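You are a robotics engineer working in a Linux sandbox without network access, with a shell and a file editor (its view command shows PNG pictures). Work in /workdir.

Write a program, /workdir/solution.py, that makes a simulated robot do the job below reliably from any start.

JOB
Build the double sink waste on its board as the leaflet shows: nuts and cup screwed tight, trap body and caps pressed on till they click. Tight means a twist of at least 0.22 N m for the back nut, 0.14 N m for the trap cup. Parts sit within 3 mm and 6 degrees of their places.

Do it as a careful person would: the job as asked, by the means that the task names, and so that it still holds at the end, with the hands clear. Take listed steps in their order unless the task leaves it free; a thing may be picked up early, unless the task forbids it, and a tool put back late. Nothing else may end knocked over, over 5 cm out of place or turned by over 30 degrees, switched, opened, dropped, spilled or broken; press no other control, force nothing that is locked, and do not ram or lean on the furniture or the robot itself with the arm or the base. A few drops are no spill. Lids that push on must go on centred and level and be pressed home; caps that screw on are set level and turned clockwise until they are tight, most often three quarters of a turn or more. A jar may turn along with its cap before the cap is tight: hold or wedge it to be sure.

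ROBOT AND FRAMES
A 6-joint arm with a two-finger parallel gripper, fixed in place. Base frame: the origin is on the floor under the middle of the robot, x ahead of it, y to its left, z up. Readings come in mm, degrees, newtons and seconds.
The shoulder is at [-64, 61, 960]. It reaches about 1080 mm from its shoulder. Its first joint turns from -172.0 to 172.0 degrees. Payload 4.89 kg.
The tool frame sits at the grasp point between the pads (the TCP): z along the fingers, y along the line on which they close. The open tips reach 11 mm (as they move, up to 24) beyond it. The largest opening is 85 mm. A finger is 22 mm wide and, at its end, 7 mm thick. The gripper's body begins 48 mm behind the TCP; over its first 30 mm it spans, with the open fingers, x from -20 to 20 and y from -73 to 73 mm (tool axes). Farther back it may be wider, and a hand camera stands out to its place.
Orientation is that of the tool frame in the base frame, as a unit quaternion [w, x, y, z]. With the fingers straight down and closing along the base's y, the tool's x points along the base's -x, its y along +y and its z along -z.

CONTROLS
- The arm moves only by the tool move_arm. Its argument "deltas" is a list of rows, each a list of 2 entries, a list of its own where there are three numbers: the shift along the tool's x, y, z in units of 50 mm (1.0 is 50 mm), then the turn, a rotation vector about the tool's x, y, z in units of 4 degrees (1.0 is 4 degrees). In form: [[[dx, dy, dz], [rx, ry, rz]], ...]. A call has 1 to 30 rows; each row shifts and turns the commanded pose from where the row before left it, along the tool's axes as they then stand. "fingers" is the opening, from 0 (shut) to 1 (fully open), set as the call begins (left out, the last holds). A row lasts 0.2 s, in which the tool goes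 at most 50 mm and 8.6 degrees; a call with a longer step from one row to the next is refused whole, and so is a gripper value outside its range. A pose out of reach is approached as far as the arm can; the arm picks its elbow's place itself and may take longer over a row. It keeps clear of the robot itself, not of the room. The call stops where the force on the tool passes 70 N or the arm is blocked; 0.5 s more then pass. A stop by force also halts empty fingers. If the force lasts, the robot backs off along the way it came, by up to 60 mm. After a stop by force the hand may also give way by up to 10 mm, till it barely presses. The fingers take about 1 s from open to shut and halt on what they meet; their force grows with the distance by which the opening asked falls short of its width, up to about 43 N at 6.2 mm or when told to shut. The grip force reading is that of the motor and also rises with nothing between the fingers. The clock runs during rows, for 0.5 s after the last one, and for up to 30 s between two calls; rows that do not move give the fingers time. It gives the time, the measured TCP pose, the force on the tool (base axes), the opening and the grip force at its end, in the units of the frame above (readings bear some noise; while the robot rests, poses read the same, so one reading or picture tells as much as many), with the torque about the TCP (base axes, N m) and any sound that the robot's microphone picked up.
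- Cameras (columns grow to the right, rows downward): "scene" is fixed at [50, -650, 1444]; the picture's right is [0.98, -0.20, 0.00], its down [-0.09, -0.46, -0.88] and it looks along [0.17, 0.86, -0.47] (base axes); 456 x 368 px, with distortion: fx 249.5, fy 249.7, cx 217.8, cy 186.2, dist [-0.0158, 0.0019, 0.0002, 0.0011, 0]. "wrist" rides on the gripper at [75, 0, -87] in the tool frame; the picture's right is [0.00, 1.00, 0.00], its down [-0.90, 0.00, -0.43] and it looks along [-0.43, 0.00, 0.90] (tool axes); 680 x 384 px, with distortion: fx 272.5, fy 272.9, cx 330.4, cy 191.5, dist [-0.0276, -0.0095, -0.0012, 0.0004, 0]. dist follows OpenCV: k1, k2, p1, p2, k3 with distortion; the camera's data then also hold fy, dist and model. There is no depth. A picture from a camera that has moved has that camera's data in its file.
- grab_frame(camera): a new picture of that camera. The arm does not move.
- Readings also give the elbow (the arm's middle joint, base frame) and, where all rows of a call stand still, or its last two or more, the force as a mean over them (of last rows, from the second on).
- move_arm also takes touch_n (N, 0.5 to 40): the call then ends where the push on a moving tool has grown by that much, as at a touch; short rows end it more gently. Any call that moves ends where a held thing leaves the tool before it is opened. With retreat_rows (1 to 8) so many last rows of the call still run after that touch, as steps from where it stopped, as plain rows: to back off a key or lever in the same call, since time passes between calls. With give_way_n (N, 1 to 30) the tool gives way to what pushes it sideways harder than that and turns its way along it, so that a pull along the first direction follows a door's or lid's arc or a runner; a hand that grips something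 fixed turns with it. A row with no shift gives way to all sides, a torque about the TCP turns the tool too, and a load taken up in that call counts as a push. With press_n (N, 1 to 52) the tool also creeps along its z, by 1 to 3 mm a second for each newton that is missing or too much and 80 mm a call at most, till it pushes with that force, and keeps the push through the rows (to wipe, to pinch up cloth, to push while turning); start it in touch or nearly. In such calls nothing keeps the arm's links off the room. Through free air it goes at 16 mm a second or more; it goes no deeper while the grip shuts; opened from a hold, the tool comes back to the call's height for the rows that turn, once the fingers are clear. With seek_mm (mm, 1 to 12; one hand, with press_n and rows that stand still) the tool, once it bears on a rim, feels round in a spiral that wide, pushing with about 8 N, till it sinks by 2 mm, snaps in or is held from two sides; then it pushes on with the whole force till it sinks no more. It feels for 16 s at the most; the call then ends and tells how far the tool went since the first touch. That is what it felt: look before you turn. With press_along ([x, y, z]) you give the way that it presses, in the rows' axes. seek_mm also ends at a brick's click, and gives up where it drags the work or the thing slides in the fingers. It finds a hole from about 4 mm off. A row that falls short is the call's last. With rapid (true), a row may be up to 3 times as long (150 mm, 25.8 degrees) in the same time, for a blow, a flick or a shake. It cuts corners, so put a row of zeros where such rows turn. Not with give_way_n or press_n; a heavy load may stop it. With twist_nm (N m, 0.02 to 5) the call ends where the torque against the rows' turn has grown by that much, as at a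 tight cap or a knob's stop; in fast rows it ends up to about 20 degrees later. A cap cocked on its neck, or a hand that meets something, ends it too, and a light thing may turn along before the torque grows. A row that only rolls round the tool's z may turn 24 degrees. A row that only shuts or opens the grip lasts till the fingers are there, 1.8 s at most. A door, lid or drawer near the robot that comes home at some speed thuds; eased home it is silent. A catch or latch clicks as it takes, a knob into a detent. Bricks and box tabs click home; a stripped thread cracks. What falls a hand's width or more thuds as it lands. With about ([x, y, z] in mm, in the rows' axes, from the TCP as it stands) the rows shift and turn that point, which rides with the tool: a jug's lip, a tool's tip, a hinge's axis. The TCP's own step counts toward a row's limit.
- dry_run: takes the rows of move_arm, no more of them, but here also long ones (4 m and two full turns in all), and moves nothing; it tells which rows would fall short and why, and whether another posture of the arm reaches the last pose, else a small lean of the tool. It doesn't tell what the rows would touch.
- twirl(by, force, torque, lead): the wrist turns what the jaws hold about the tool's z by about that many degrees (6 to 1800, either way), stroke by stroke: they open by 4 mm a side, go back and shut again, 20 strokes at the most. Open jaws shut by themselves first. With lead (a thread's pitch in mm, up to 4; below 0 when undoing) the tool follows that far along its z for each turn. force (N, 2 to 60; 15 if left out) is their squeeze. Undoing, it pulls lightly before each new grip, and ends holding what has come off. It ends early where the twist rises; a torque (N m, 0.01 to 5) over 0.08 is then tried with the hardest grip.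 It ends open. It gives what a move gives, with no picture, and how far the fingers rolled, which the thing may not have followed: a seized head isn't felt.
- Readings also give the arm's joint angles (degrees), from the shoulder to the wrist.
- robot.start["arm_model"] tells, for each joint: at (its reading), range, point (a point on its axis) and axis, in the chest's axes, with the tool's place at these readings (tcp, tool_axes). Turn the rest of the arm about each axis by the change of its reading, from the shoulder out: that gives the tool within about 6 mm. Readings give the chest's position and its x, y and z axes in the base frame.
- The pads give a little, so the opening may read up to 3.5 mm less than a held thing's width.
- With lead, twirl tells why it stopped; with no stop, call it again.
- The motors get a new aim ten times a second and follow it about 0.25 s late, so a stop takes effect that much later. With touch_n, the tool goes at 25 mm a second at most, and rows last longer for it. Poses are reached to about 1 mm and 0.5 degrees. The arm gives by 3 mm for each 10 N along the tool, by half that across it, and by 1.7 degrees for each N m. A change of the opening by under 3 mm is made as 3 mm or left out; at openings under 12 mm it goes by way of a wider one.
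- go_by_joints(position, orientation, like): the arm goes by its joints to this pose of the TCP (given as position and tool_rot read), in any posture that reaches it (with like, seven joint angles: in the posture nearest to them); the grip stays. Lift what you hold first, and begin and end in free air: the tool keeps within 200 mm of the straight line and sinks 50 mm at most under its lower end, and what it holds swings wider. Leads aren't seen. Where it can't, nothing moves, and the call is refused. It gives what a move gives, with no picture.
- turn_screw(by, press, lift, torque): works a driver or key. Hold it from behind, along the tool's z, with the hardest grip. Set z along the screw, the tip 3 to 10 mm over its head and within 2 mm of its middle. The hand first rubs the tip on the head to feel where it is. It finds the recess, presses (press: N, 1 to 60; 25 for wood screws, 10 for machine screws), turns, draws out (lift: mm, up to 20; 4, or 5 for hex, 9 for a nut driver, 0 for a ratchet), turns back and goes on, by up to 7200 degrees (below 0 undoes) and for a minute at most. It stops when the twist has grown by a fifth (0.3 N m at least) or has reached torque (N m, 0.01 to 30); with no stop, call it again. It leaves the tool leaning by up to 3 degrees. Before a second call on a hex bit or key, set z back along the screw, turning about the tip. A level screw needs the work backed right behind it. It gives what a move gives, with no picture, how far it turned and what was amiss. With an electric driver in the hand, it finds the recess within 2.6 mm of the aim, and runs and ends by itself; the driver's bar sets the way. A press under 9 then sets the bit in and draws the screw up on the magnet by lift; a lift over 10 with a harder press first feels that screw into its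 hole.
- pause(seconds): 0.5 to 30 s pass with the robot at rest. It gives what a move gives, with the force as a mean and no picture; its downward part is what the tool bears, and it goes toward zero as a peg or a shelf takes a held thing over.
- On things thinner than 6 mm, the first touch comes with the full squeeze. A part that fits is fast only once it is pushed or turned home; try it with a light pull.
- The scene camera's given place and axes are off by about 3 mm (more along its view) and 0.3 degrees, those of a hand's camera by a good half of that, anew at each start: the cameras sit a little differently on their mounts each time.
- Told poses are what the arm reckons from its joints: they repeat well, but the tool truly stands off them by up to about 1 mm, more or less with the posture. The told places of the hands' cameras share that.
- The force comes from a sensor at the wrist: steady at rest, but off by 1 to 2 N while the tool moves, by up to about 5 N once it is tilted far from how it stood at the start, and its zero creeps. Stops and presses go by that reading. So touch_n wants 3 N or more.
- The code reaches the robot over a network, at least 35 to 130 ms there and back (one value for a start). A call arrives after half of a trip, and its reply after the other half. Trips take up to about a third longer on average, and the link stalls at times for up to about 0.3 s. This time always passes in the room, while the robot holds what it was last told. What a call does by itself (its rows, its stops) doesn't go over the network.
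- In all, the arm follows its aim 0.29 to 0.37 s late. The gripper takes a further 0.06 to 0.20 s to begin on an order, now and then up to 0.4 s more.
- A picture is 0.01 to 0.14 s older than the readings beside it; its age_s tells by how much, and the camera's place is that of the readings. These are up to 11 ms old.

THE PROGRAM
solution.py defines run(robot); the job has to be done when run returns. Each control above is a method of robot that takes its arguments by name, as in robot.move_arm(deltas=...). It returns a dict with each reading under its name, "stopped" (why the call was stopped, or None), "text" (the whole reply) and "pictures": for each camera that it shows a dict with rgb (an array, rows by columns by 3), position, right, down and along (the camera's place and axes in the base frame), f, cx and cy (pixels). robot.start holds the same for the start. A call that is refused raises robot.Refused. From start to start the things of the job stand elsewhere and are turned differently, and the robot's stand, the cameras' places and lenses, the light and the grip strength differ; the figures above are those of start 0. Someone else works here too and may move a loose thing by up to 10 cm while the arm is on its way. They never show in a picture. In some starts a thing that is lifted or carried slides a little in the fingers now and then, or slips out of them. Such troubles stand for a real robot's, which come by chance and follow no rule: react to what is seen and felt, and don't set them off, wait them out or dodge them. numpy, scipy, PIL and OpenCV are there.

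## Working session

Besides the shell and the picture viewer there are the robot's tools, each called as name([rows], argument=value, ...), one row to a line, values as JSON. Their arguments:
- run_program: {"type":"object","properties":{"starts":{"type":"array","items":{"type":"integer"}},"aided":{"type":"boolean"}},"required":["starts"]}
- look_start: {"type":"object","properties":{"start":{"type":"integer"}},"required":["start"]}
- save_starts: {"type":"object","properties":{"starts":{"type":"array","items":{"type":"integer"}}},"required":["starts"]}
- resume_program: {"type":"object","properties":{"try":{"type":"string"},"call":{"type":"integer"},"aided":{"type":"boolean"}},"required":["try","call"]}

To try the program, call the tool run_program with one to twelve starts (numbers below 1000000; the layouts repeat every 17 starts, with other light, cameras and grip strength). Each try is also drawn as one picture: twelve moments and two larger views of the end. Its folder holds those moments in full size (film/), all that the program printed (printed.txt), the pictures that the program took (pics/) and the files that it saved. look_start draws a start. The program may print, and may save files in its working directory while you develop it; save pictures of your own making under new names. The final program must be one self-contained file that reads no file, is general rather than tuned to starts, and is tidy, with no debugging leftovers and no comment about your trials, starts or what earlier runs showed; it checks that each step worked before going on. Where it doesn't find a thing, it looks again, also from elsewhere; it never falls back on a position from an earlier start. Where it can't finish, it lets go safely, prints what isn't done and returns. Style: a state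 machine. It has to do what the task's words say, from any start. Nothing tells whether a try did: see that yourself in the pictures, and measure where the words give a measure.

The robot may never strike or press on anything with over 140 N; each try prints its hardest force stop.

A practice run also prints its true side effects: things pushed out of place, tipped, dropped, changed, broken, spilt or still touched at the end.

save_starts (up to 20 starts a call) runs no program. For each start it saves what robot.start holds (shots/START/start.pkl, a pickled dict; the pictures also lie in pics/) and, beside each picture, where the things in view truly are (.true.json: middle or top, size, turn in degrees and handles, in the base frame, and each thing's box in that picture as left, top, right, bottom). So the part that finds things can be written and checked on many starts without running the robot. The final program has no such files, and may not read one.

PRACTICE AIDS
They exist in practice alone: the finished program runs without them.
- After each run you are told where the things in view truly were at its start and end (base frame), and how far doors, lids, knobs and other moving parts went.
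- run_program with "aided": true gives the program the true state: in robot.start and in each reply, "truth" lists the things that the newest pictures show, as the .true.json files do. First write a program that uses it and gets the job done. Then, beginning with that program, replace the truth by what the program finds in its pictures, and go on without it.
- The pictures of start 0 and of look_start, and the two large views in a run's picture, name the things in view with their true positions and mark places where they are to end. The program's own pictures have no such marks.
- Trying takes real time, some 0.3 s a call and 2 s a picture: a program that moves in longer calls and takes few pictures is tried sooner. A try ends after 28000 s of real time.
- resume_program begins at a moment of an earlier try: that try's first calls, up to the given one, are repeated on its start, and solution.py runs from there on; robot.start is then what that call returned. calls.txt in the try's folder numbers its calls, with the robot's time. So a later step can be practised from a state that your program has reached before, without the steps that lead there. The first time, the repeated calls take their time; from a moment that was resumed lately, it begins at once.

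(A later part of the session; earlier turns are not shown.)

```bash
cd /workdir && cp solution.py dev/final_v6.py && sed -n 1,330p solution.py
```

```text
"""Builds the double sink waste on its board, in the order of the leaflet.

The board and the parts are found by fitting their outlines to pictures of the wrist camera; each part is
checked by touch once it is on. Lengths are in mm, angles in degrees, forces in N and torques in N m.
"""
import copy
from dataclasses import dataclass, field

import cv2
import numpy as np
from scipy import ndimage
from scipy.spatial.transform import Rotation

UP = np.array([0.0, 0.0, 1.0])
FULL_GAP = 85.0
STILL_ROW = [[0, 0, 0], [0, 0, 0]]


class Setback(Exception):
    """A step went wrong in a way that another attempt may mend."""


class Slipped(Setback):
    """The held part has left the fingers."""


class GiveUp(Exception):
    """The job cannot go on."""


# ---------------------------------------------------------------- geometry

def rotation(vector):
    return Rotation.from_rotvec(np.asarray(vector, float), degrees=True).as_matrix()


def heading(angle):
    """Level unit vector at this angle from the base's x."""
    angle = np.radians(angle)
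    return np.stack([np.cos(angle), np.sin(angle), 0 * angle], -1)


def bearing(vector):
    return np.degrees(np.arctan2(vector[1], vector[0]))


def wrap(angle):
    return (angle + 180) % 360 - 180


def unit(vector):
    return vector / np.maximum(np.linalg.norm(vector, axis=-1, keepdims=True), 1e-9)


def at_height(point, z):
    return np.array([point[0], point[1], z], float)


def apart(a, b):
    """Distance on the plan."""
    return float(np.hypot(a[0] - b[0], a[1] - b[1]))


def plan_gaps(these, those):
    """Room on the plan between each of these discs and each of those, all given as rows of x, y, z and radius."""
    return np.linalg.norm(these[:, None, :2] - those[:, :2], axis=-1) - these[:, None, 3] - those[:, 3]


def tip_reach(gap):
    """How far the fingertips stand beyond the TCP at this opening."""
    return np.sqrt(57.15 ** 2 - (gap / 2 - 5) ** 2) - 32.3


def lean_toward(direction, angle):
    """The lean that swings the fingers from straight down toward a direction."""
    return angle * heading(direction - 90)


@dataclass
class Pose:
    """A tool pose: straight down, turned by yaw (not wrapped), then leant by a rotation vector."""
    at: np.ndarray
    yaw: float
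    lean: np.ndarray = field(default_factory=lambda: np.zeros(3))

    @property
    def axes(self):
        return rotation(self.lean) @ rotation(self.yaw * UP) @ np.diag([-1.0, 1.0, -1.0])

    def moved(self, shift=0.0, turn=0.0):
        return Pose(self.at + shift, self.yaw + turn, self.lean)

    def placed(self, at):
        return Pose(np.array(at, float), self.yaw, self.lean)

    def raised_to(self, z):
        return self.placed(at_height(self.at, z))

    def angle_to(self, other):
        return abs(other.yaw - self.yaw) + np.linalg.norm(other.lean - self.lean)

    def toward(self, other, share):
        return Pose(self.at + share * (other.at - self.at), self.yaw + share * (other.yaw - self.yaw),
                    self.lean + share * (other.lean - self.lean))


# ---------------------------------------------------------------- the arm

class Linkage:
    """The arm's dimensions: what it can reach, and where its links then are."""
    ROLL_LIMIT = 170.0

    def __init__(self, start):
        model = start["arm_model"]
        point, axis = np.array(model["point"]), np.array(model["axis"])
        self.hub = np.array(start["chest position"]) + point[0]
        self.upper_arm = np.linalg.norm(np.cross(point[3] - point[1], axis[1]))
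        self.forearm = np.linalg.norm(np.cross(point[4] - point[3], axis[1]))
        self.side_step = (point[5] - point[0]) @ axis[1]
        self.wrist = abs((point[6] - point[5]) @ axis[5])
        self.hand = (np.array(model["tcp"]) - point[5]) @ axis[6]

    def azimuth(self, point):
        return bearing(point - self.hub)

    def swing(self, point):
        """Angle of the first joint that puts the wrist over this point."""
        return self.azimuth(point) - np.degrees(np.arcsin(min(1.0, self.side_step / apart(point, self.hub))))

    def _wrist(self, pose):
        axes = pose.axes
        centre = pose.at - self.hand * axes[:, 2]
        side = heading(self.swing(centre) + 90)
        ahead = unit(np.cross(axes[:, 2], side))
        roll = np.degrees(np.arctan2(ahead @ axes[:, 1], -ahead @ axes[:, 0]))
        nominal = self.swing(centre) - pose.yaw
        knuckle = centre - self.wrist * ahead
        return centre, knuckle, knuckle - self.side_step * side, nominal + wrap(roll - nominal)

    def spare_reach(self, pose):
        return self.upper_arm + self.forearm - np.linalg.norm(self._wrist(pose)[2] - self.hub)

    def can_reach(self, pose, margin=6.0):
        return self.spare_reach(pose) >= margin and abs(self._wrist(pose)[3]) <= self.ROLL_LIMIT

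    def within_reach(self, pose, margin=6.0):
        """The pose, drawn in toward the robot as far as is needed."""
        while self.spare_reach(pose) < margin and apart(pose.at, self.hub) > 350:
            pose = pose.moved(-2 * heading(self.azimuth(pose.at)))
        return pose

    def balls(self, pose, gap):
        """Balls (x, y, z, radius) that cover the hand, its camera, the wrist and the forearm."""
        half, tip = gap / 2, tip_reach(gap)
        hand = [(0, 0, -63, 20), (0, 0, -115, 42), (0, 0, -170, 45), (75, 0, -100, 20)]
        for side in (-1, 1):
            hand += [(x, side * (half + 4), tip - back, 4.5) for x in (-7, 0, 7) for back in (4, 14)]
            hand += [(0, side * (half + 8), tip - 24, 10), (0, side * (half + 17), tip - 48, 14),
                     (0, side * 27, -63, 20), (0, side * 53, -63, 20), (75, side * 40, -100, 20)]
        hand = np.array(hand, float)
        hand[:, :3] = pose.at + hand[:, :3] @ pose.axes.T
        centre, knuckle, end, _ = self._wrist(pose)
        links = [(*centre, 58), (*knuckle, 58)]
        links += [(*(knuckle + share * (end - knuckle)), 66) for share in (0.5, 1.0)]
        links += [(*(end + share * (self.hub - end)), 58) for share in (0.07, 0.14, 0.21)]
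        return np.vstack([hand, links])


class Arm:
    """Absolute moves made of the robot's relative rows, which act on the commanded pose."""

    def __init__(self, robot):
        self.robot = robot
        self.linkage = Linkage(robot.start)
        self.holding = self.clicked = False
        self._read(robot.start)
        self.aim = self.pose

    def _read(self, reply):
        w, x, y, z = reply["tool_rot"]
        self.axes = Rotation.from_quat([x, y, z, w]).as_matrix()
        swing = np.cross(self.axes[:, 2], UP)
        lean = unit(swing) * np.degrees(np.arctan2(np.linalg.norm(swing), -self.axes[2, 2]))
        nominal = reply["joint angles"][0] - reply["joint angles"][-1]
        yaw = nominal + wrap(bearing(-rotation(-lean) @ self.axes[:, 0]) - nominal)
        self.pose = Pose(np.array(reply["position"], float), yaw, lean)
        self.force = np.array(reply.get("mean force", reply["force"]), float)
        self.twist = reply["moment"][2]
        self.gap = reply["finger_gap"]
        self.stopped = reply["stopped"] or ""
        self.fell_short = any(key.startswith("out of reach") for key in reply)
        self._listen(reply)

    def _listen(self, reply):
        self.clicked = self.clicked or any(word in str(reply.get("heard", "")) for word in ("snap", "click"))

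    def _send(self, rows, gap=None, **options):
        if gap is not None:
            options["fingers"] = float(np.clip(gap / FULL_GAP, 0, 1))
        self._read(self.robot.move_arm(deltas=rows, **options))
        if self.holding and ("left the tool" in self.stopped or self.gap < 2):
            self.holding = False
            self.aim = self.pose
            raise Slipped("the part slipped out of the fingers")

    def move(self, *goals, step=45.0, turn=8.0, **options):
        """Goes through the goals in straight lines. Tells whether it came to the end unstopped."""
        path = [self.aim]
        for goal in goals:
            start = path[-1]
            count = int(np.ceil(max(1, np.linalg.norm(goal.at - start.at) / step, start.angle_to(goal) / turn)))
            path += [start.toward(goal, (k + 1) / count) for k in range(count)]
        for first in range(0, len(path) - 1, 30):
            leg = path[first:first + 31]
            rows = [[(a.axes.T @ (b.at - a.at) / 50).tolist(),
                     (Rotation.from_matrix(a.axes.T @ b.axes).as_rotvec(degrees=True) / 4).tolist()]
                    for a, b in zip(leg, leg[1:])]
            self._send(rows, **options)
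            if "left the tool" in self.stopped:
                self.aim = self.pose
                return self.move(goals[-1], step=step, turn=turn, **options)
            if self.stopped or self.fell_short:
                self._aim_after_stop(leg[0], leg[-1])
                return False
            self.aim = leg[-1]
        self._trim_aim("press_n" in options)
        return True

    def _aim_after_stop(self, start, end):
        line = end.at - start.at
        if "row's line" in self.stopped and line @ line > 0.01:
            self.aim = start.toward(end, np.clip((self.pose.at - start.at) @ line / (line @ line), 0, 1))
        else:
            self.aim = self.pose

    def _trim_aim(self, pressed):
        """Keeps the reckoned aim from drifting away from the robot's own."""
        if pressed:
            self.aim = self.aim.raised_to(self.pose.at[2] - 0.5 * self.force[2])
        elif np.linalg.norm(self.force) < 2 + np.linalg.norm(self.pose.lean) / 15:
            far = np.linalg.norm(self.pose.at - self.aim.at) > 1.6
            self.aim = self.aim.toward(self.pose, 0.2)
            if far:
                self.aim = self.aim.placed(self.pose.at)

    def set_gap(self, gap):
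        self.holding = self.holding and gap == 0
        self._send([STILL_ROW] * 2, gap=gap)

    def picture(self):
        reply = self.robot.grab_frame(camera="wrist")
        self._listen(reply)
        return reply["pictures"]["wrist"]


# ---------------------------------------------------------------- pictures

class View:
    """One picture with its camera. mount holds the wrist camera's error: a shift and a turn in tool axes."""

    def __init__(self, picture, pose=None, gap=FULL_GAP, mount=np.zeros(6)):
        self.rgb = picture["rgb"].astype(np.float32)
        self.focal = np.array([picture["f"], picture["fy"]])
        self.middle = np.array([picture["cx"], picture["cy"]])
        self.distortion = picture["dist"]
        self.told_eye = np.array(picture["position"], float)
        self.told_axes = np.array([picture["right"], picture["down"], picture["along"]], float).T
        self.tool_axes = np.eye(3) if pose is None else pose.axes
        self.pose = pose
        self.images = {}
        self.remount(mount)
        self.clear = np.ones(self.rgb.shape[:2], np.float32)
        if pose is not None:
            self._mask_fingers(gap)

    def remount(self, mount):
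        self.eye = self.told_eye + self.tool_axes @ mount[:3]
        self.axes = rotation(self.tool_axes @ mount[3:]) @ self.told_axes

    def _mask_fingers(self, gap):
        half, tip = gap / 2, tip_reach(gap)
        outlines = ([(11, half - 0.5, tip), (11, half + 8, tip), (11, half - 0.5, tip - 40), (11, half + 8, tip - 40)],
                    [(10, half, tip - 6), (10, half + 12, tip - 6), (13, half, tip - 50), (13, half + 18, tip - 50)],
                    [(13, half, tip - 40), (13, half + 32, tip - 40), (14, half - 3, -75), (14, 75, -70)])
        for outline in outlines:
            for side in (-1, 1):
                corners = np.array([(way * x, side * y, z) for x, y, z in outline for way in (-1, 1)])
                self._mask(self.project(self.pose.at + corners @ self.tool_axes.T, 0.1))
        self.clear[-20:] = 0
        self.clear = cv2.erode(self.clear, np.ones((3, 3)))

    def _mask(self, pixels):
        cv2.fillConvexPoly(self.clear, cv2.convexHull(pixels.round().astype(np.int32)), 0)

    def without(self, parts):
        """A copy in which all that these parts cover counts as unseen."""
        view = copy.copy(self)
        view.clear = self.clear.copy()
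        for part in parts:
            for rod in part.kind.rods:
                view._mask(self.project(part.to_base(rod.outline(part.from_base(self.eye), 6)[:, 0])))
        return view

    def project(self, points, field_of_view=0.5):
        """Pixels of these points; those far off the camera's axis land outside the picture."""
        local = (points - self.eye) @ self.axes
        depth = np.maximum(local[..., 2], field_of_view * np.linalg.norm(local, axis=-1))
        x, y = local[..., 0] / depth, local[..., 1] / depth
        k1, k2, p1, p2, k3 = self.distortion
        r2 = np.minimum(x * x + y * y, 2.5)
        gain = 1 + r2 * (k1 + r2 * (k2 + r2 * k3))
        bent = np.stack([x * gain + 2 * p1 * x * y + p2 * (r2 + 2 * x * x),
                         y * gain + p1 * (r2 + 2 * y * y) + 2 * p2 * x * y], -1)
        return bent * self.focal + self.middle

    def sees(self, pixels):
        return sample(self.clear, pixels) > 0.99


def sample(image, pixels):
    """The image's values at an array of pixels; zero outside."""
    maps = pixels.astype(np.float32).reshape(-1, pixels.shape[-2], 2)
    return cv2.remap(image, maps, None, cv2.INTER_LINEAR).reshape(pixels.shape[:-1] + image.shape[2:])


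def plan_grid(middle, half_width, cell, z):
    """A level square of points round middle."""
    steps = np.arange(-half_width, half_width + cell / 2, cell)
    x, y = np.meshgrid(middle[0] + steps, middle[1] + steps, indexing="ij")
    return np.stack([x, y, np.full_like(x, z)], -1)
```

run_program(starts=[150,151,152,153,154,155,156,157,158,159,160,161])

```text
start 150: the program ran to its end; ended at 802 s after 397 calls; force stops 0; side effects: none; picture: runs/061_start150/film.png
truly, at the start (base frame, mm): twin pipe middle [823.0, 225.0, 766.0], turned -91.0 degrees; gasket middle [597.0, 373.0, 724.0], turned 19.0 degrees; seal ring middle [571.0, 556.0, 724.0], turned -116.0 degrees; gasket middle [588.0, 219.0, 724.0], turned -21.0 degrees; seal ring middle [576.0, 64.0, 724.0], turned 11.0 degrees; dip tube middle [772.0, -100.0, 743.0], turned 49.0 degrees; back nut middle [804.0, 423.0, 727.0], turned 175.0 degrees; blanking cap middle [722.0, 426.0, 729.0], turned 108.0 degrees; back nut middle [799.0, -174.0, 727.0], turned 120.0 degrees; blanking cap middle [640.0, -146.0, 729.0], turned 64.0 degrees; trap body middle [789.0, 553.0, 754.0], turned -11.0 degrees; trap cup middle [779.0, -15.0, 744.0], turned 20.0 degrees
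truly, at the end (base frame, mm): twin pipe middle [710.0, 200.0, 821.0], turned -90.0 degrees; seal ring middle [710.0, 310.0, 771.0], turned -116.0 degrees; back nut middle [710.0, 310.0, 757.0], turned 166.0 degrees; blanking cap middle [710.0, 268.0, 855.0], turned 107.0 degrees; back nut middle [710.0, 90.0, 757.0], turned 113.0 degrees; blanking cap middle [709.0, 132.0, 856.0], turned 63.0 degrees; trap body middle [725.0, 200.0, 880.0], turned -90.0 degrees; trap cup middle [710.0, 200.0, 927.0], turned 20.0 degrees; leaflet middle [975.0, 277.0, 853.0], turned -91.0 degrees

start 151: the program ran to its end; ended at 870 s after 431 calls; force stops 0; side effects: none; picture: runs/061_start151/film.png
truly, at the start (base frame, mm): twin pipe middle [757.0, 284.0, 766.0], turned -90.0 degrees; gasket middle [682.0, 593.0, 724.0], turned 120.0 degrees; seal ring middle [601.0, 663.0, 724.0], turned 1.0 degrees; gasket middle [521.0, 201.0, 724.0], turned -128.0 degrees; seal ring middle [569.0, -28.0, 724.0], turned 53.0 degrees; dip tube middle [708.0, -34.0, 743.0], turned 6.0 degrees; back nut middle [531.0, 409.0, 727.0], turned 18.0 degrees; blanking cap middle [482.0, 495.0, 729.0], turned 82.0 degrees; back nut middle [816.0, -2.0, 727.0], turned -17.0 degrees; blanking cap middle [555.0, 549.0, 729.0], turned 129.0 degrees; trap body middle [823.0, 558.0, 754.0], turned 9.0 degrees; trap cup middle [543.0, 108.0, 744.0], turned -14.0 degrees
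truly, at the end (base frame, mm): twin pipe middle [660.0, 300.0, 821.0], turned -90.0 degrees; seal ring middle [660.0, 410.0, 771.0], turned 1.0 degrees; back nut middle [660.0, 190.0, 757.0], turned 8.0 degrees; blanking cap middle [660.0, 232.0, 855.0], turned 122.0 degrees; back nut middle [660.0, 410.0, 757.0], turned -26.0 degrees; blanking cap middle [660.0, 368.0, 855.0], turned 128.0 degrees; trap body middle [675.0, 300.0, 880.0], turned -90.0 degrees; trap cup middle [660.0, 300.0, 927.0], turned -14.0 degrees; leaflet middle [922.0, 268.0, 853.0], turned -88.0 degrees
pick: the gasket is not where it was

start 152: the program ran to its end; ended at 855 s after 418 calls; force stops 0; side effects: none; picture: runs/061_start152/film.png
truly, at the start (base frame, mm): twin pipe middle [818.0, 306.0, 766.0], turned -86.0 degrees; gasket middle [564.0, 406.0, 724.0], turned -167.0 degrees; seal ring middle [743.0, 564.0, 724.0], turned -178.0 degrees; gasket middle [795.0, 58.0, 724.0], turned 121.0 degrees; seal ring middle [892.0, 37.0, 724.0], turned 174.0 degrees; dip tube middle [572.0, 26.0, 743.0], turned 143.0 degrees; back nut middle [827.0, 637.0, 727.0], turned -108.0 degrees; blanking cap middle [641.0, 452.0, 729.0], turned -12.0 degrees; back nut middle [603.0, 107.0, 727.0], turned 163.0 degrees; blanking cap middle [602.0, 194.0, 729.0], turned 111.0 degrees; trap body middle [638.0, 522.0, 754.0], turned -98.0 degrees; trap cup middle [697.0, 73.0, 744.0], turned 121.0 degrees
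truly, at the end (base frame, mm): twin pipe middle [710.0, 300.0, 821.0], turned -90.0 degrees; gasket middle [710.0, 190.0, 746.0], turned -166.0 degrees; gasket middle [710.0, 410.0, 746.0], turned 113.0 degrees; back nut middle [710.0, 410.0, 757.0], turned -86.0 degrees; blanking cap middle [710.0, 368.0, 855.0], turned -13.0 degrees; back nut middle [710.0, 190.0, 757.0], turned 153.0 degrees; blanking cap middle [709.0, 231.0, 856.0], turned 111.0 degrees; trap body middle [725.0, 300.0, 880.0], turned -90.0 degrees; trap cup middle [710.0, 300.0, 927.0], turned 121.0 degrees; leaflet middle [982.0, 312.0, 853.0], turned -90.0 degrees

start 153: the program ran to its end; ended at 843 s after 417 calls; force stops 0; side effects: none; picture: runs/061_start153/film.png
truly, at the start (base frame, mm): twin pipe middle [774.0, 421.0, 766.0], turned 81.0 degrees; gasket middle [577.0, 579.0, 724.0], turned -27.0 degrees; seal ring middle [516.0, 422.0, 724.0], turned 39.0 degrees; gasket middle [548.0, 332.0, 724.0], turned -91.0 degrees; seal ring middle [528.0, 249.0, 724.0], turned -83.0 degrees; dip tube middle [745.0, 224.0, 743.0], turned -25.0 degrees; back nut middle [597.0, 719.0, 727.0], turned 105.0 degrees; blanking cap middle [572.0, 500.0, 729.0], turned 117.0 degrees; back nut middle [592.0, 93.0, 727.0], turned 155.0 degrees; blanking cap middle [672.0, 143.0, 729.0], turned -117.0 degrees; trap body middle [751.0, 634.0, 754.0], turned -166.0 degrees; trap cup middle [830.0, 121.0, 744.0], turned -150.0 degrees
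truly, at the end (base frame, mm): twin pipe middle [660.0, 400.0, 821.0], turned 90.0 degrees; gasket middle [660.0, 510.0, 746.0], turned -26.0 degrees; seal ring middle [660.0, 510.0, 771.0], turned 39.0 degrees; back nut middle [660.0, 510.0, 757.0], turned 94.0 degrees; blanking cap middle [660.0, 468.0, 855.0], turned 117.0 degrees; back nut middle [660.0, 290.0, 757.0], turned 146.0 degrees; blanking cap middle [660.0, 332.0, 855.0], turned -117.0 degrees; trap body middle [675.0, 400.0, 880.0], turned -91.0 degrees; trap cup middle [660.0, 400.0, 927.0], turned -150.0 degrees; leaflet middle [934.0, 400.0, 853.0], turned -90.0 degrees

start 154: the program ran to its end; ended at 918 s after 449 calls; force stops 0; side effects: none; picture: runs/061_start154/film.png
truly, at the start (base frame, mm): twin pipe middle [818.0, 317.0, 766.0], turned -84.0 degrees; gasket middle [705.0, 644.0, 724.0], turned -173.0 degrees; seal ring middle [568.0, 660.0, 724.0], turned 21.0 degrees; gasket middle [635.0, 87.0, 724.0], turned -167.0 degrees; seal ring middle [607.0, 176.0, 724.0], turned -151.0 degrees; dip tube middle [612.0, 249.0, 743.0], turned -147.0 degrees; back nut middle [686.0, 565.0, 727.0], turned -86.0 degrees; blanking cap middle [621.0, 426.0, 729.0], turned 112.0 degrees; back nut middle [774.0, 122.0, 727.0], turned -112.0 degrees; blanking cap middle [575.0, 535.0, 729.0], turned -18.0 degrees; trap body middle [818.0, 648.0, 754.0], turned 105.0 degrees; trap cup middle [831.0, 3.0, 744.0], turned 51.0 degrees
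truly, at the end (base frame, mm): twin pipe middle [710.0, 350.0, 821.0], turned -90.0 degrees; seal ring middle [710.0, 460.0, 771.0], turned 21.0 degrees; back nut middle [710.0, 460.0, 757.0], turned -94.0 degrees; blanking cap middle [710.0, 282.0, 855.0], turned 112.0 degrees; back nut middle [710.0, 240.0, 757.0], turned -119.0 degrees; blanking cap middle [710.0, 418.0, 855.0], turned 21.0 degrees; trap body middle [725.0, 349.0, 880.0], turned -92.0 degrees; trap cup middle [710.0, 350.0, 927.0], turned 50.0 degrees; leaflet middle [979.0, 349.0, 853.0], turned -89.0 degrees
pick: the trap body is not where it was

start 155: the program ran to its end; ended at 947 s after 466 calls; force stops 0; side effects: none; picture: runs/061_start155/film.png
truly, at the start (base frame, mm): twin pipe middle [769.0, 387.0, 766.0], turned -85.0 degrees; gasket middle [553.0, 630.0, 724.0], turned -88.0 degrees; seal ring middle [569.0, 547.0, 724.0], turned -173.0 degrees; gasket middle [553.0, -62.0, 724.0], turned -94.0 degrees; seal ring middle [572.0, 93.0, 724.0], turned -67.0 degrees; dip tube middle [786.0, -50.0, 743.0], turned 33.0 degrees; back nut middle [512.0, 464.0, 727.0], turned 163.0 degrees; blanking cap middle [560.0, 312.0, 729.0], turned 20.0 degrees; back nut middle [531.0, 211.0, 727.0], turned -86.0 degrees; blanking cap middle [533.0, 385.0, 729.0], turned -99.0 degrees; trap body middle [754.0, 635.0, 754.0], turned -121.0 degrees; trap cup middle [669.0, -79.0, 744.0], turned -149.0 degrees
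truly, at the end (base frame, mm): twin pipe middle [660.0, 300.0, 821.0], turned -90.0 degrees; seal ring middle [660.0, 410.0, 771.0], turned -173.0 degrees; back nut middle [660.0, 410.0, 757.0], turned 153.0 degrees; blanking cap middle [660.0, 232.0, 855.0], turned 20.0 degrees; back nut middle [660.0, 190.0, 757.0], turned -94.0 degrees; blanking cap middle [660.0, 369.0, 856.0], turned -100.0 degrees; trap body middle [675.0, 300.0, 880.0], turned -90.0 degrees; trap cup middle [660.0, 300.0, 927.0], turned -150.0 degrees; leaflet middle [924.0, 213.0, 853.0], turned -89.0 degrees
put_on: the part slipped out of the fingers

start 156: the program ran to its end; ended at 939 s after 444 calls; force stops 0; side effects: none; picture: runs/061_start156/film.png
truly, at the start (base frame, mm): twin pipe middle [824.0, 246.0, 766.0], turned -85.0 degrees; gasket middle [588.0, 139.0, 724.0], turned -56.0 degrees; seal ring middle [722.0, 561.0, 724.0], turned 53.0 degrees; gasket middle [805.0, -23.0, 724.0], turned -10.0 degrees; seal ring middle [566.0, 43.0, 724.0], turned -22.0 degrees; dip tube middle [558.0, -56.0, 743.0], turned 33.0 degrees; back nut middle [612.0, 459.0, 727.0], turned -168.0 degrees; blanking cap middle [549.0, 292.0, 729.0], turned 142.0 degrees; back nut middle [790.0, -123.0, 727.0], turned -131.0 degrees; blanking cap middle [605.0, 217.0, 729.0], turned -21.0 degrees; trap body middle [854.0, 478.0, 754.0], turned 54.0 degrees; trap cup middle [666.0, -40.0, 744.0], turned 108.0 degrees
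truly, at the end (base frame, mm): twin pipe middle [710.0, 200.0, 821.0], turned -90.0 degrees; gasket middle [710.0, 90.0, 746.0], turned -53.0 degrees; seal ring middle [710.0, 90.0, 771.0], turned -22.0 degrees; back nut middle [710.0, 90.0, 757.0], turned -179.0 degrees; blanking cap middle [710.0, 132.0, 855.0], turned 142.0 degrees; back nut middle [710.0, 310.0, 757.0], turned -140.0 degrees; blanking cap middle [710.0, 268.0, 855.0], turned -21.0 degrees; trap body middle [725.0, 200.0, 880.0], turned -90.0 degrees; trap cup middle [710.0, 200.0, 927.0], turned 108.0 degrees; leaflet middle [984.0, 200.0, 853.0], turned -90.0 degrees
pick: the gasket is not where it was

start 157: the program ran to its end; ended at 815 s after 403 calls; force stops 0; side effects: none; picture: runs/061_start157/film.png
truly, at the start (base frame, mm): twin pipe middle [821.0, 256.0, 766.0], turned -90.0 degrees; gasket middle [599.0, 540.0, 724.0], turned -9.0 degrees; seal ring middle [578.0, 245.0, 724.0], turned -29.0 degrees; gasket middle [601.0, 386.0, 724.0], turned 9.0 degrees; seal ring middle [708.0, -73.0, 724.0], turned -69.0 degrees; dip tube middle [800.0, 86.0, 743.0], turned -114.0 degrees; back nut middle [680.0, 606.0, 727.0], turned -90.0 degrees; back nut middle [814.0, -27.0, 727.0], turned -15.0 degrees; blanking cap middle [703.0, 450.0, 729.0], turned -169.0 degrees; trap body middle [786.0, 511.0, 754.0], turned 51.0 degrees; trap cup middle [918.0, -11.0, 744.0], turned 18.0 degrees
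truly, at the end (base frame, mm): twin pipe middle [710.0, 250.0, 821.0], turned -90.0 degrees; back nut middle [710.0, 360.0, 757.0], turned -100.0 degrees; blanking cap middle [710.0, 182.0, 855.0], turned -61.0 degrees; back nut middle [710.0, 140.0, 757.0], turned -25.0 degrees; blanking cap middle [710.0, 318.0, 855.0], turned -170.0 degrees; trap body middle [725.0, 250.0, 880.0], turned -91.0 degrees; trap cup middle [710.0, 250.0, 927.0], turned 18.0 degrees; leaflet middle [976.0, 285.0, 853.0], turned -91.0 degrees

start 158: the program ran to its end; ended at 883 s after 414 calls; force stops 0; side effects: none; picture: runs/061_start158/film.png
truly, at the start (base frame, mm): twin pipe middle [724.0, 231.0, 766.0], turned -95.0 degrees; gasket middle [478.0, 422.0, 724.0], turned 94.0 degrees; seal ring middle [512.0, 531.0, 724.0], turned -135.0 degrees; gasket middle [645.0, -105.0, 724.0], turned -113.0 degrees; seal ring middle [471.0, 88.0, 724.0], turned 163.0 degrees; dip tube middle [490.0, 233.0, 743.0], turned 124.0 degrees; back nut middle [602.0, 537.0, 727.0], turned 73.0 degrees; blanking cap middle [446.0, 313.0, 729.0], turned -31.0 degrees; back nut middle [826.0, -60.0, 727.0], turned -135.0 degrees; blanking cap middle [691.0, 25.0, 729.0], turned -9.0 degrees; trap body middle [771.0, 553.0, 754.0], turned -97.0 degrees; trap cup middle [616.0, 7.0, 744.0], turned -133.0 degrees
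truly, at the end (base frame, mm): twin pipe middle [610.0, 250.0, 821.0], turned -90.0 degrees; gasket middle [610.0, 140.0, 746.0], turned 97.0 degrees; seal ring middle [610.0, 360.0, 771.0], turned -134.0 degrees; gasket middle [611.0, 360.0, 746.0], turned -124.0 degrees; back nut middle [610.0, 140.0, 757.0], turned 65.0 degrees; blanking cap middle [610.0, 182.0, 855.0], turned -31.0 degrees; back nut middle [610.0, 360.0, 757.0], turned -144.0 degrees; blanking cap middle [611.0, 318.0, 856.0], turned -8.0 degrees; trap body middle [625.0, 250.0, 880.0], turned -90.0 degrees; trap cup middle [610.0, 250.0, 927.0], turned -134.0 degrees; leaflet middle [884.0, 250.0, 853.0], turned -90.0 degrees

start 159: the program ran to its end; ended at 894 s after 442 calls; force stops 0; side effects: none; picture: runs/061_start159/film.png
truly, at the start (base frame, mm): twin pipe middle [605.0, 365.0, 766.0], turned 4.0 degrees; gasket middle [722.0, 536.0, 724.0], turned -109.0 degrees; seal ring middle [448.0, 457.0, 724.0], turned 126.0 degrees; gasket middle [782.0, -51.0, 724.0], turned -37.0 degrees; seal ring middle [507.0, 286.0, 724.0], turned -176.0 degrees; dip tube middle [830.0, 32.0, 743.0], turned -124.0 degrees; back nut middle [782.0, 633.0, 727.0], turned 31.0 degrees; blanking cap middle [505.0, 170.0, 729.0], turned -30.0 degrees; back nut middle [557.0, 86.0, 727.0], turned 178.0 degrees; blanking cap middle [719.0, 185.0, 729.0], turned -27.0 degrees; trap body middle [595.0, 679.0, 754.0], turned 41.0 degrees; trap cup middle [681.0, 65.0, 744.0], turned -126.0 degrees; leaflet middle [876.0, 293.0, 853.0], turned -89.0 degrees
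truly, at the end (base frame, mm): twin pipe middle [610.0, 300.0, 821.0], turned -90.0 degrees; back nut middle [610.0, 410.0, 757.0], turned 142.0 degrees; blanking cap middle [610.0, 232.0, 855.0], turned -30.0 degrees; back nut middle [610.0, 190.0, 757.0], turned 170.0 degrees; blanking cap middle [610.0, 368.0, 855.0], turned -47.0 degrees; trap body middle [625.0, 300.0, 880.0], turned -90.0 degrees; trap cup middle [610.0, 300.0, 927.0], turned -127.0 degrees; leaflet middle [876.0, 293.0, 853.0], turned -89.0 degrees

start 160: the program ran to its end; ended at 1321 s after 602 calls; force stops 0; side effects: none; picture: runs/061_start160/film.png
truly, at the start (base frame, mm): twin pipe middle [865.0, 415.0, 766.0], turned -89.0 degrees; gasket middle [601.0, 541.0, 724.0], turned 38.0 degrees; seal ring middle [650.0, 725.0, 724.0], turned -164.0 degrees; gasket middle [692.0, 100.0, 724.0], turned 2.0 degrees; seal ring middle [581.0, 189.0, 724.0], turned -62.0 degrees; dip tube middle [877.0, -1.0, 743.0], turned 108.0 degrees; back nut middle [700.0, 586.0, 727.0], turned 155.0 degrees; blanking cap middle [630.0, 323.0, 729.0], turned -21.0 degrees; back nut middle [637.0, -20.0, 727.0], turned 132.0 degrees; blanking cap middle [634.0, 401.0, 729.0], turned 18.0 degrees; trap body middle [822.0, 671.0, 754.0], turned 94.0 degrees; trap cup middle [762.0, 9.0, 744.0], turned -97.0 degrees
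truly, at the end (base frame, mm): twin pipe middle [760.0, 350.0, 821.0], turned -90.0 degrees; seal ring middle [760.0, 460.0, 771.0], turned 177.0 degrees; back nut middle [760.0, 460.0, 757.0], turned 147.0 degrees; blanking cap middle [759.0, 282.0, 856.0], turned -22.0 degrees; back nut middle [760.0, 240.0, 757.0], turned 123.0 degrees; blanking cap middle [760.0, 418.0, 855.0], turned 18.0 degrees; trap body middle [775.0, 350.0, 880.0], turned -91.0 degrees; trap cup middle [760.0, 350.0, 927.0], turned -97.0 degrees; leaflet middle [1034.0, 350.0, 853.0], turned -90.0 degrees
put_on: the part slipped out of the fingers
put_on: the part slipped out of the fingers
put_on: the part slipped out of the fingers
set_aside: the arm did not get through: out of reach

start 161: the program ran to its end; ended at 879 s after 420 calls; force stops 0; side effects: none; picture: runs/061_start161/film.png
truly, at the start (base frame, mm): twin pipe middle [828.0, 265.0, 766.0], turned -83.0 degrees; gasket middle [578.0, 360.0, 724.0], turned -150.0 degrees; seal ring middle [623.0, 512.0, 724.0], turned 21.0 degrees; gasket middle [776.0, -63.0, 724.0], turned 60.0 degrees; seal ring middle [593.0, 201.0, 724.0], turned 158.0 degrees; dip tube middle [750.0, 64.0, 743.0], turned -121.0 degrees; back nut middle [749.0, 522.0, 727.0], turned 105.0 degrees; blanking cap middle [527.0, 156.0, 729.0], turned 71.0 degrees; back nut middle [829.0, 37.0, 727.0], turned -18.0 degrees; blanking cap middle [581.0, 100.0, 729.0], turned -35.0 degrees; trap body middle [724.0, 653.0, 754.0], turned 127.0 degrees; trap cup middle [572.0, -10.0, 744.0], turned -113.0 degrees
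truly, at the end (base frame, mm): twin pipe middle [710.0, 300.0, 821.0], turned -90.0 degrees; seal ring middle [710.0, 410.0, 771.0], turned 21.0 degrees; back nut middle [710.0, 410.0, 757.0], turned 94.0 degrees; blanking cap middle [710.0, 232.0, 855.0], turned 71.0 degrees; back nut middle [710.0, 190.0, 757.0], turned -28.0 degrees; blanking cap middle [710.0, 368.0, 855.0], turned -36.0 degrees; trap body middle [725.0, 300.0, 880.0], turned -90.0 degrees; trap cup middle [710.0, 300.0, 927.0], turned -113.0 degrees; leaflet middle [984.0, 300.0, 853.0], turned -90.0 degrees
```

```bash
cd /workdir && for d in runs/061_start*; do echo "== $d"; cat $d/printed.txt; done; ls runs/061_start160 runs/061_start160/film; ls runs/061_start160/pics | wc -l; head -5 runs/061_start160/calls.txt | cut -c1-400; cat /tmp/audit.py
```

```text
== runs/061_start150
== runs/061_start151
pick: the gasket is not where it was
== runs/061_start152
== runs/061_start153
== runs/061_start154
pick: the trap body is not where it was
== runs/061_start155
put_on: the part slipped out of the fingers
== runs/061_start156
pick: the gasket is not where it was
== runs/061_start157
== runs/061_start158
== runs/061_start159
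== runs/061_start160
put_on: the part slipped out of the fingers
put_on: the part slipped out of the fingers
put_on: the part slipped out of the fingers
set_aside: the arm did not get through: out of reach
== runs/061_start161
runs/061_start160:
calls.txt
film
film.png
pics
printed.txt
solution.py

runs/061_start160/film:
00_0s.png
01_40s.png
02_90s.png
03_147s.png
04_214s.png
05_305s.png
06_382s.png
07_535s.png
08_750s.png
09_966s.png
10_1135s.png
11_1321s.png
206
1 1.2 s move_arm
2 3.5 s move_arm
3 3.6 s grab_frame
4 6.5 s move_arm
5 8.8 s move_arm
import glob,re,sys,collections,numpy as np
tw=collections.defaultdict(list); sh=collections.defaultdict(list); att=collections.defaultdict(collections.Counter); fmax=[]; odd=[]; heard=collections.Counter(); clicks=collections.defaultdict(list)
for f in sorted(sum((glob.glob(f'runs/{r}_*/trace.txt') for r in sys.argv[1:]),[])):
    L=open(f).read().split('\n'); blocks=[]; 
    for l in L:
        if l.startswith('== '): blocks.append((l,[]))
        elif blocks: blocks[-1][1].append(l)
    m=0
    for h,b in blocks:
        st=h.split()[1]; k=' '.join(h.split()[2:4]) if 'gasket' not in h else 'gasket'
        for l in b:
            x=re.search(r'F \[(.*?)\]',l)
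            if x: m=max(m,np.linalg.norm([float(v) for v in x.group(1).split()]))
            x=re.search(r"'heard': '(.*?)'",l)
            if x: heard[(st,k,x.group(1))]+=1
        if st=='screw':
            mz=[float(re.search(r'Mz (\S+)',l).group(1)) for l in b if ' Mz ' in l]; tw[k].append(max(mz))
        if st=='pick' and not any('!!' in l for l in b):
            sh[k]+= [float(l.split()[-1]) for l in b if l.startswith('   fit')]
        if st=='check': att[k][sum('-> feel_top' in l for l in b)]+=1
    fmax.append(m)
print('max force',max(fmax).round(1))
for k,v in tw.items(): print('twist',k,len(v),min(v),max(v))
for k,v in sh.items(): print('share',k,np.percentile(v,[0,5,50]).round(2))
for k,v in att.items(): print('feels',k,dict(v))
print(dict(heard))
```

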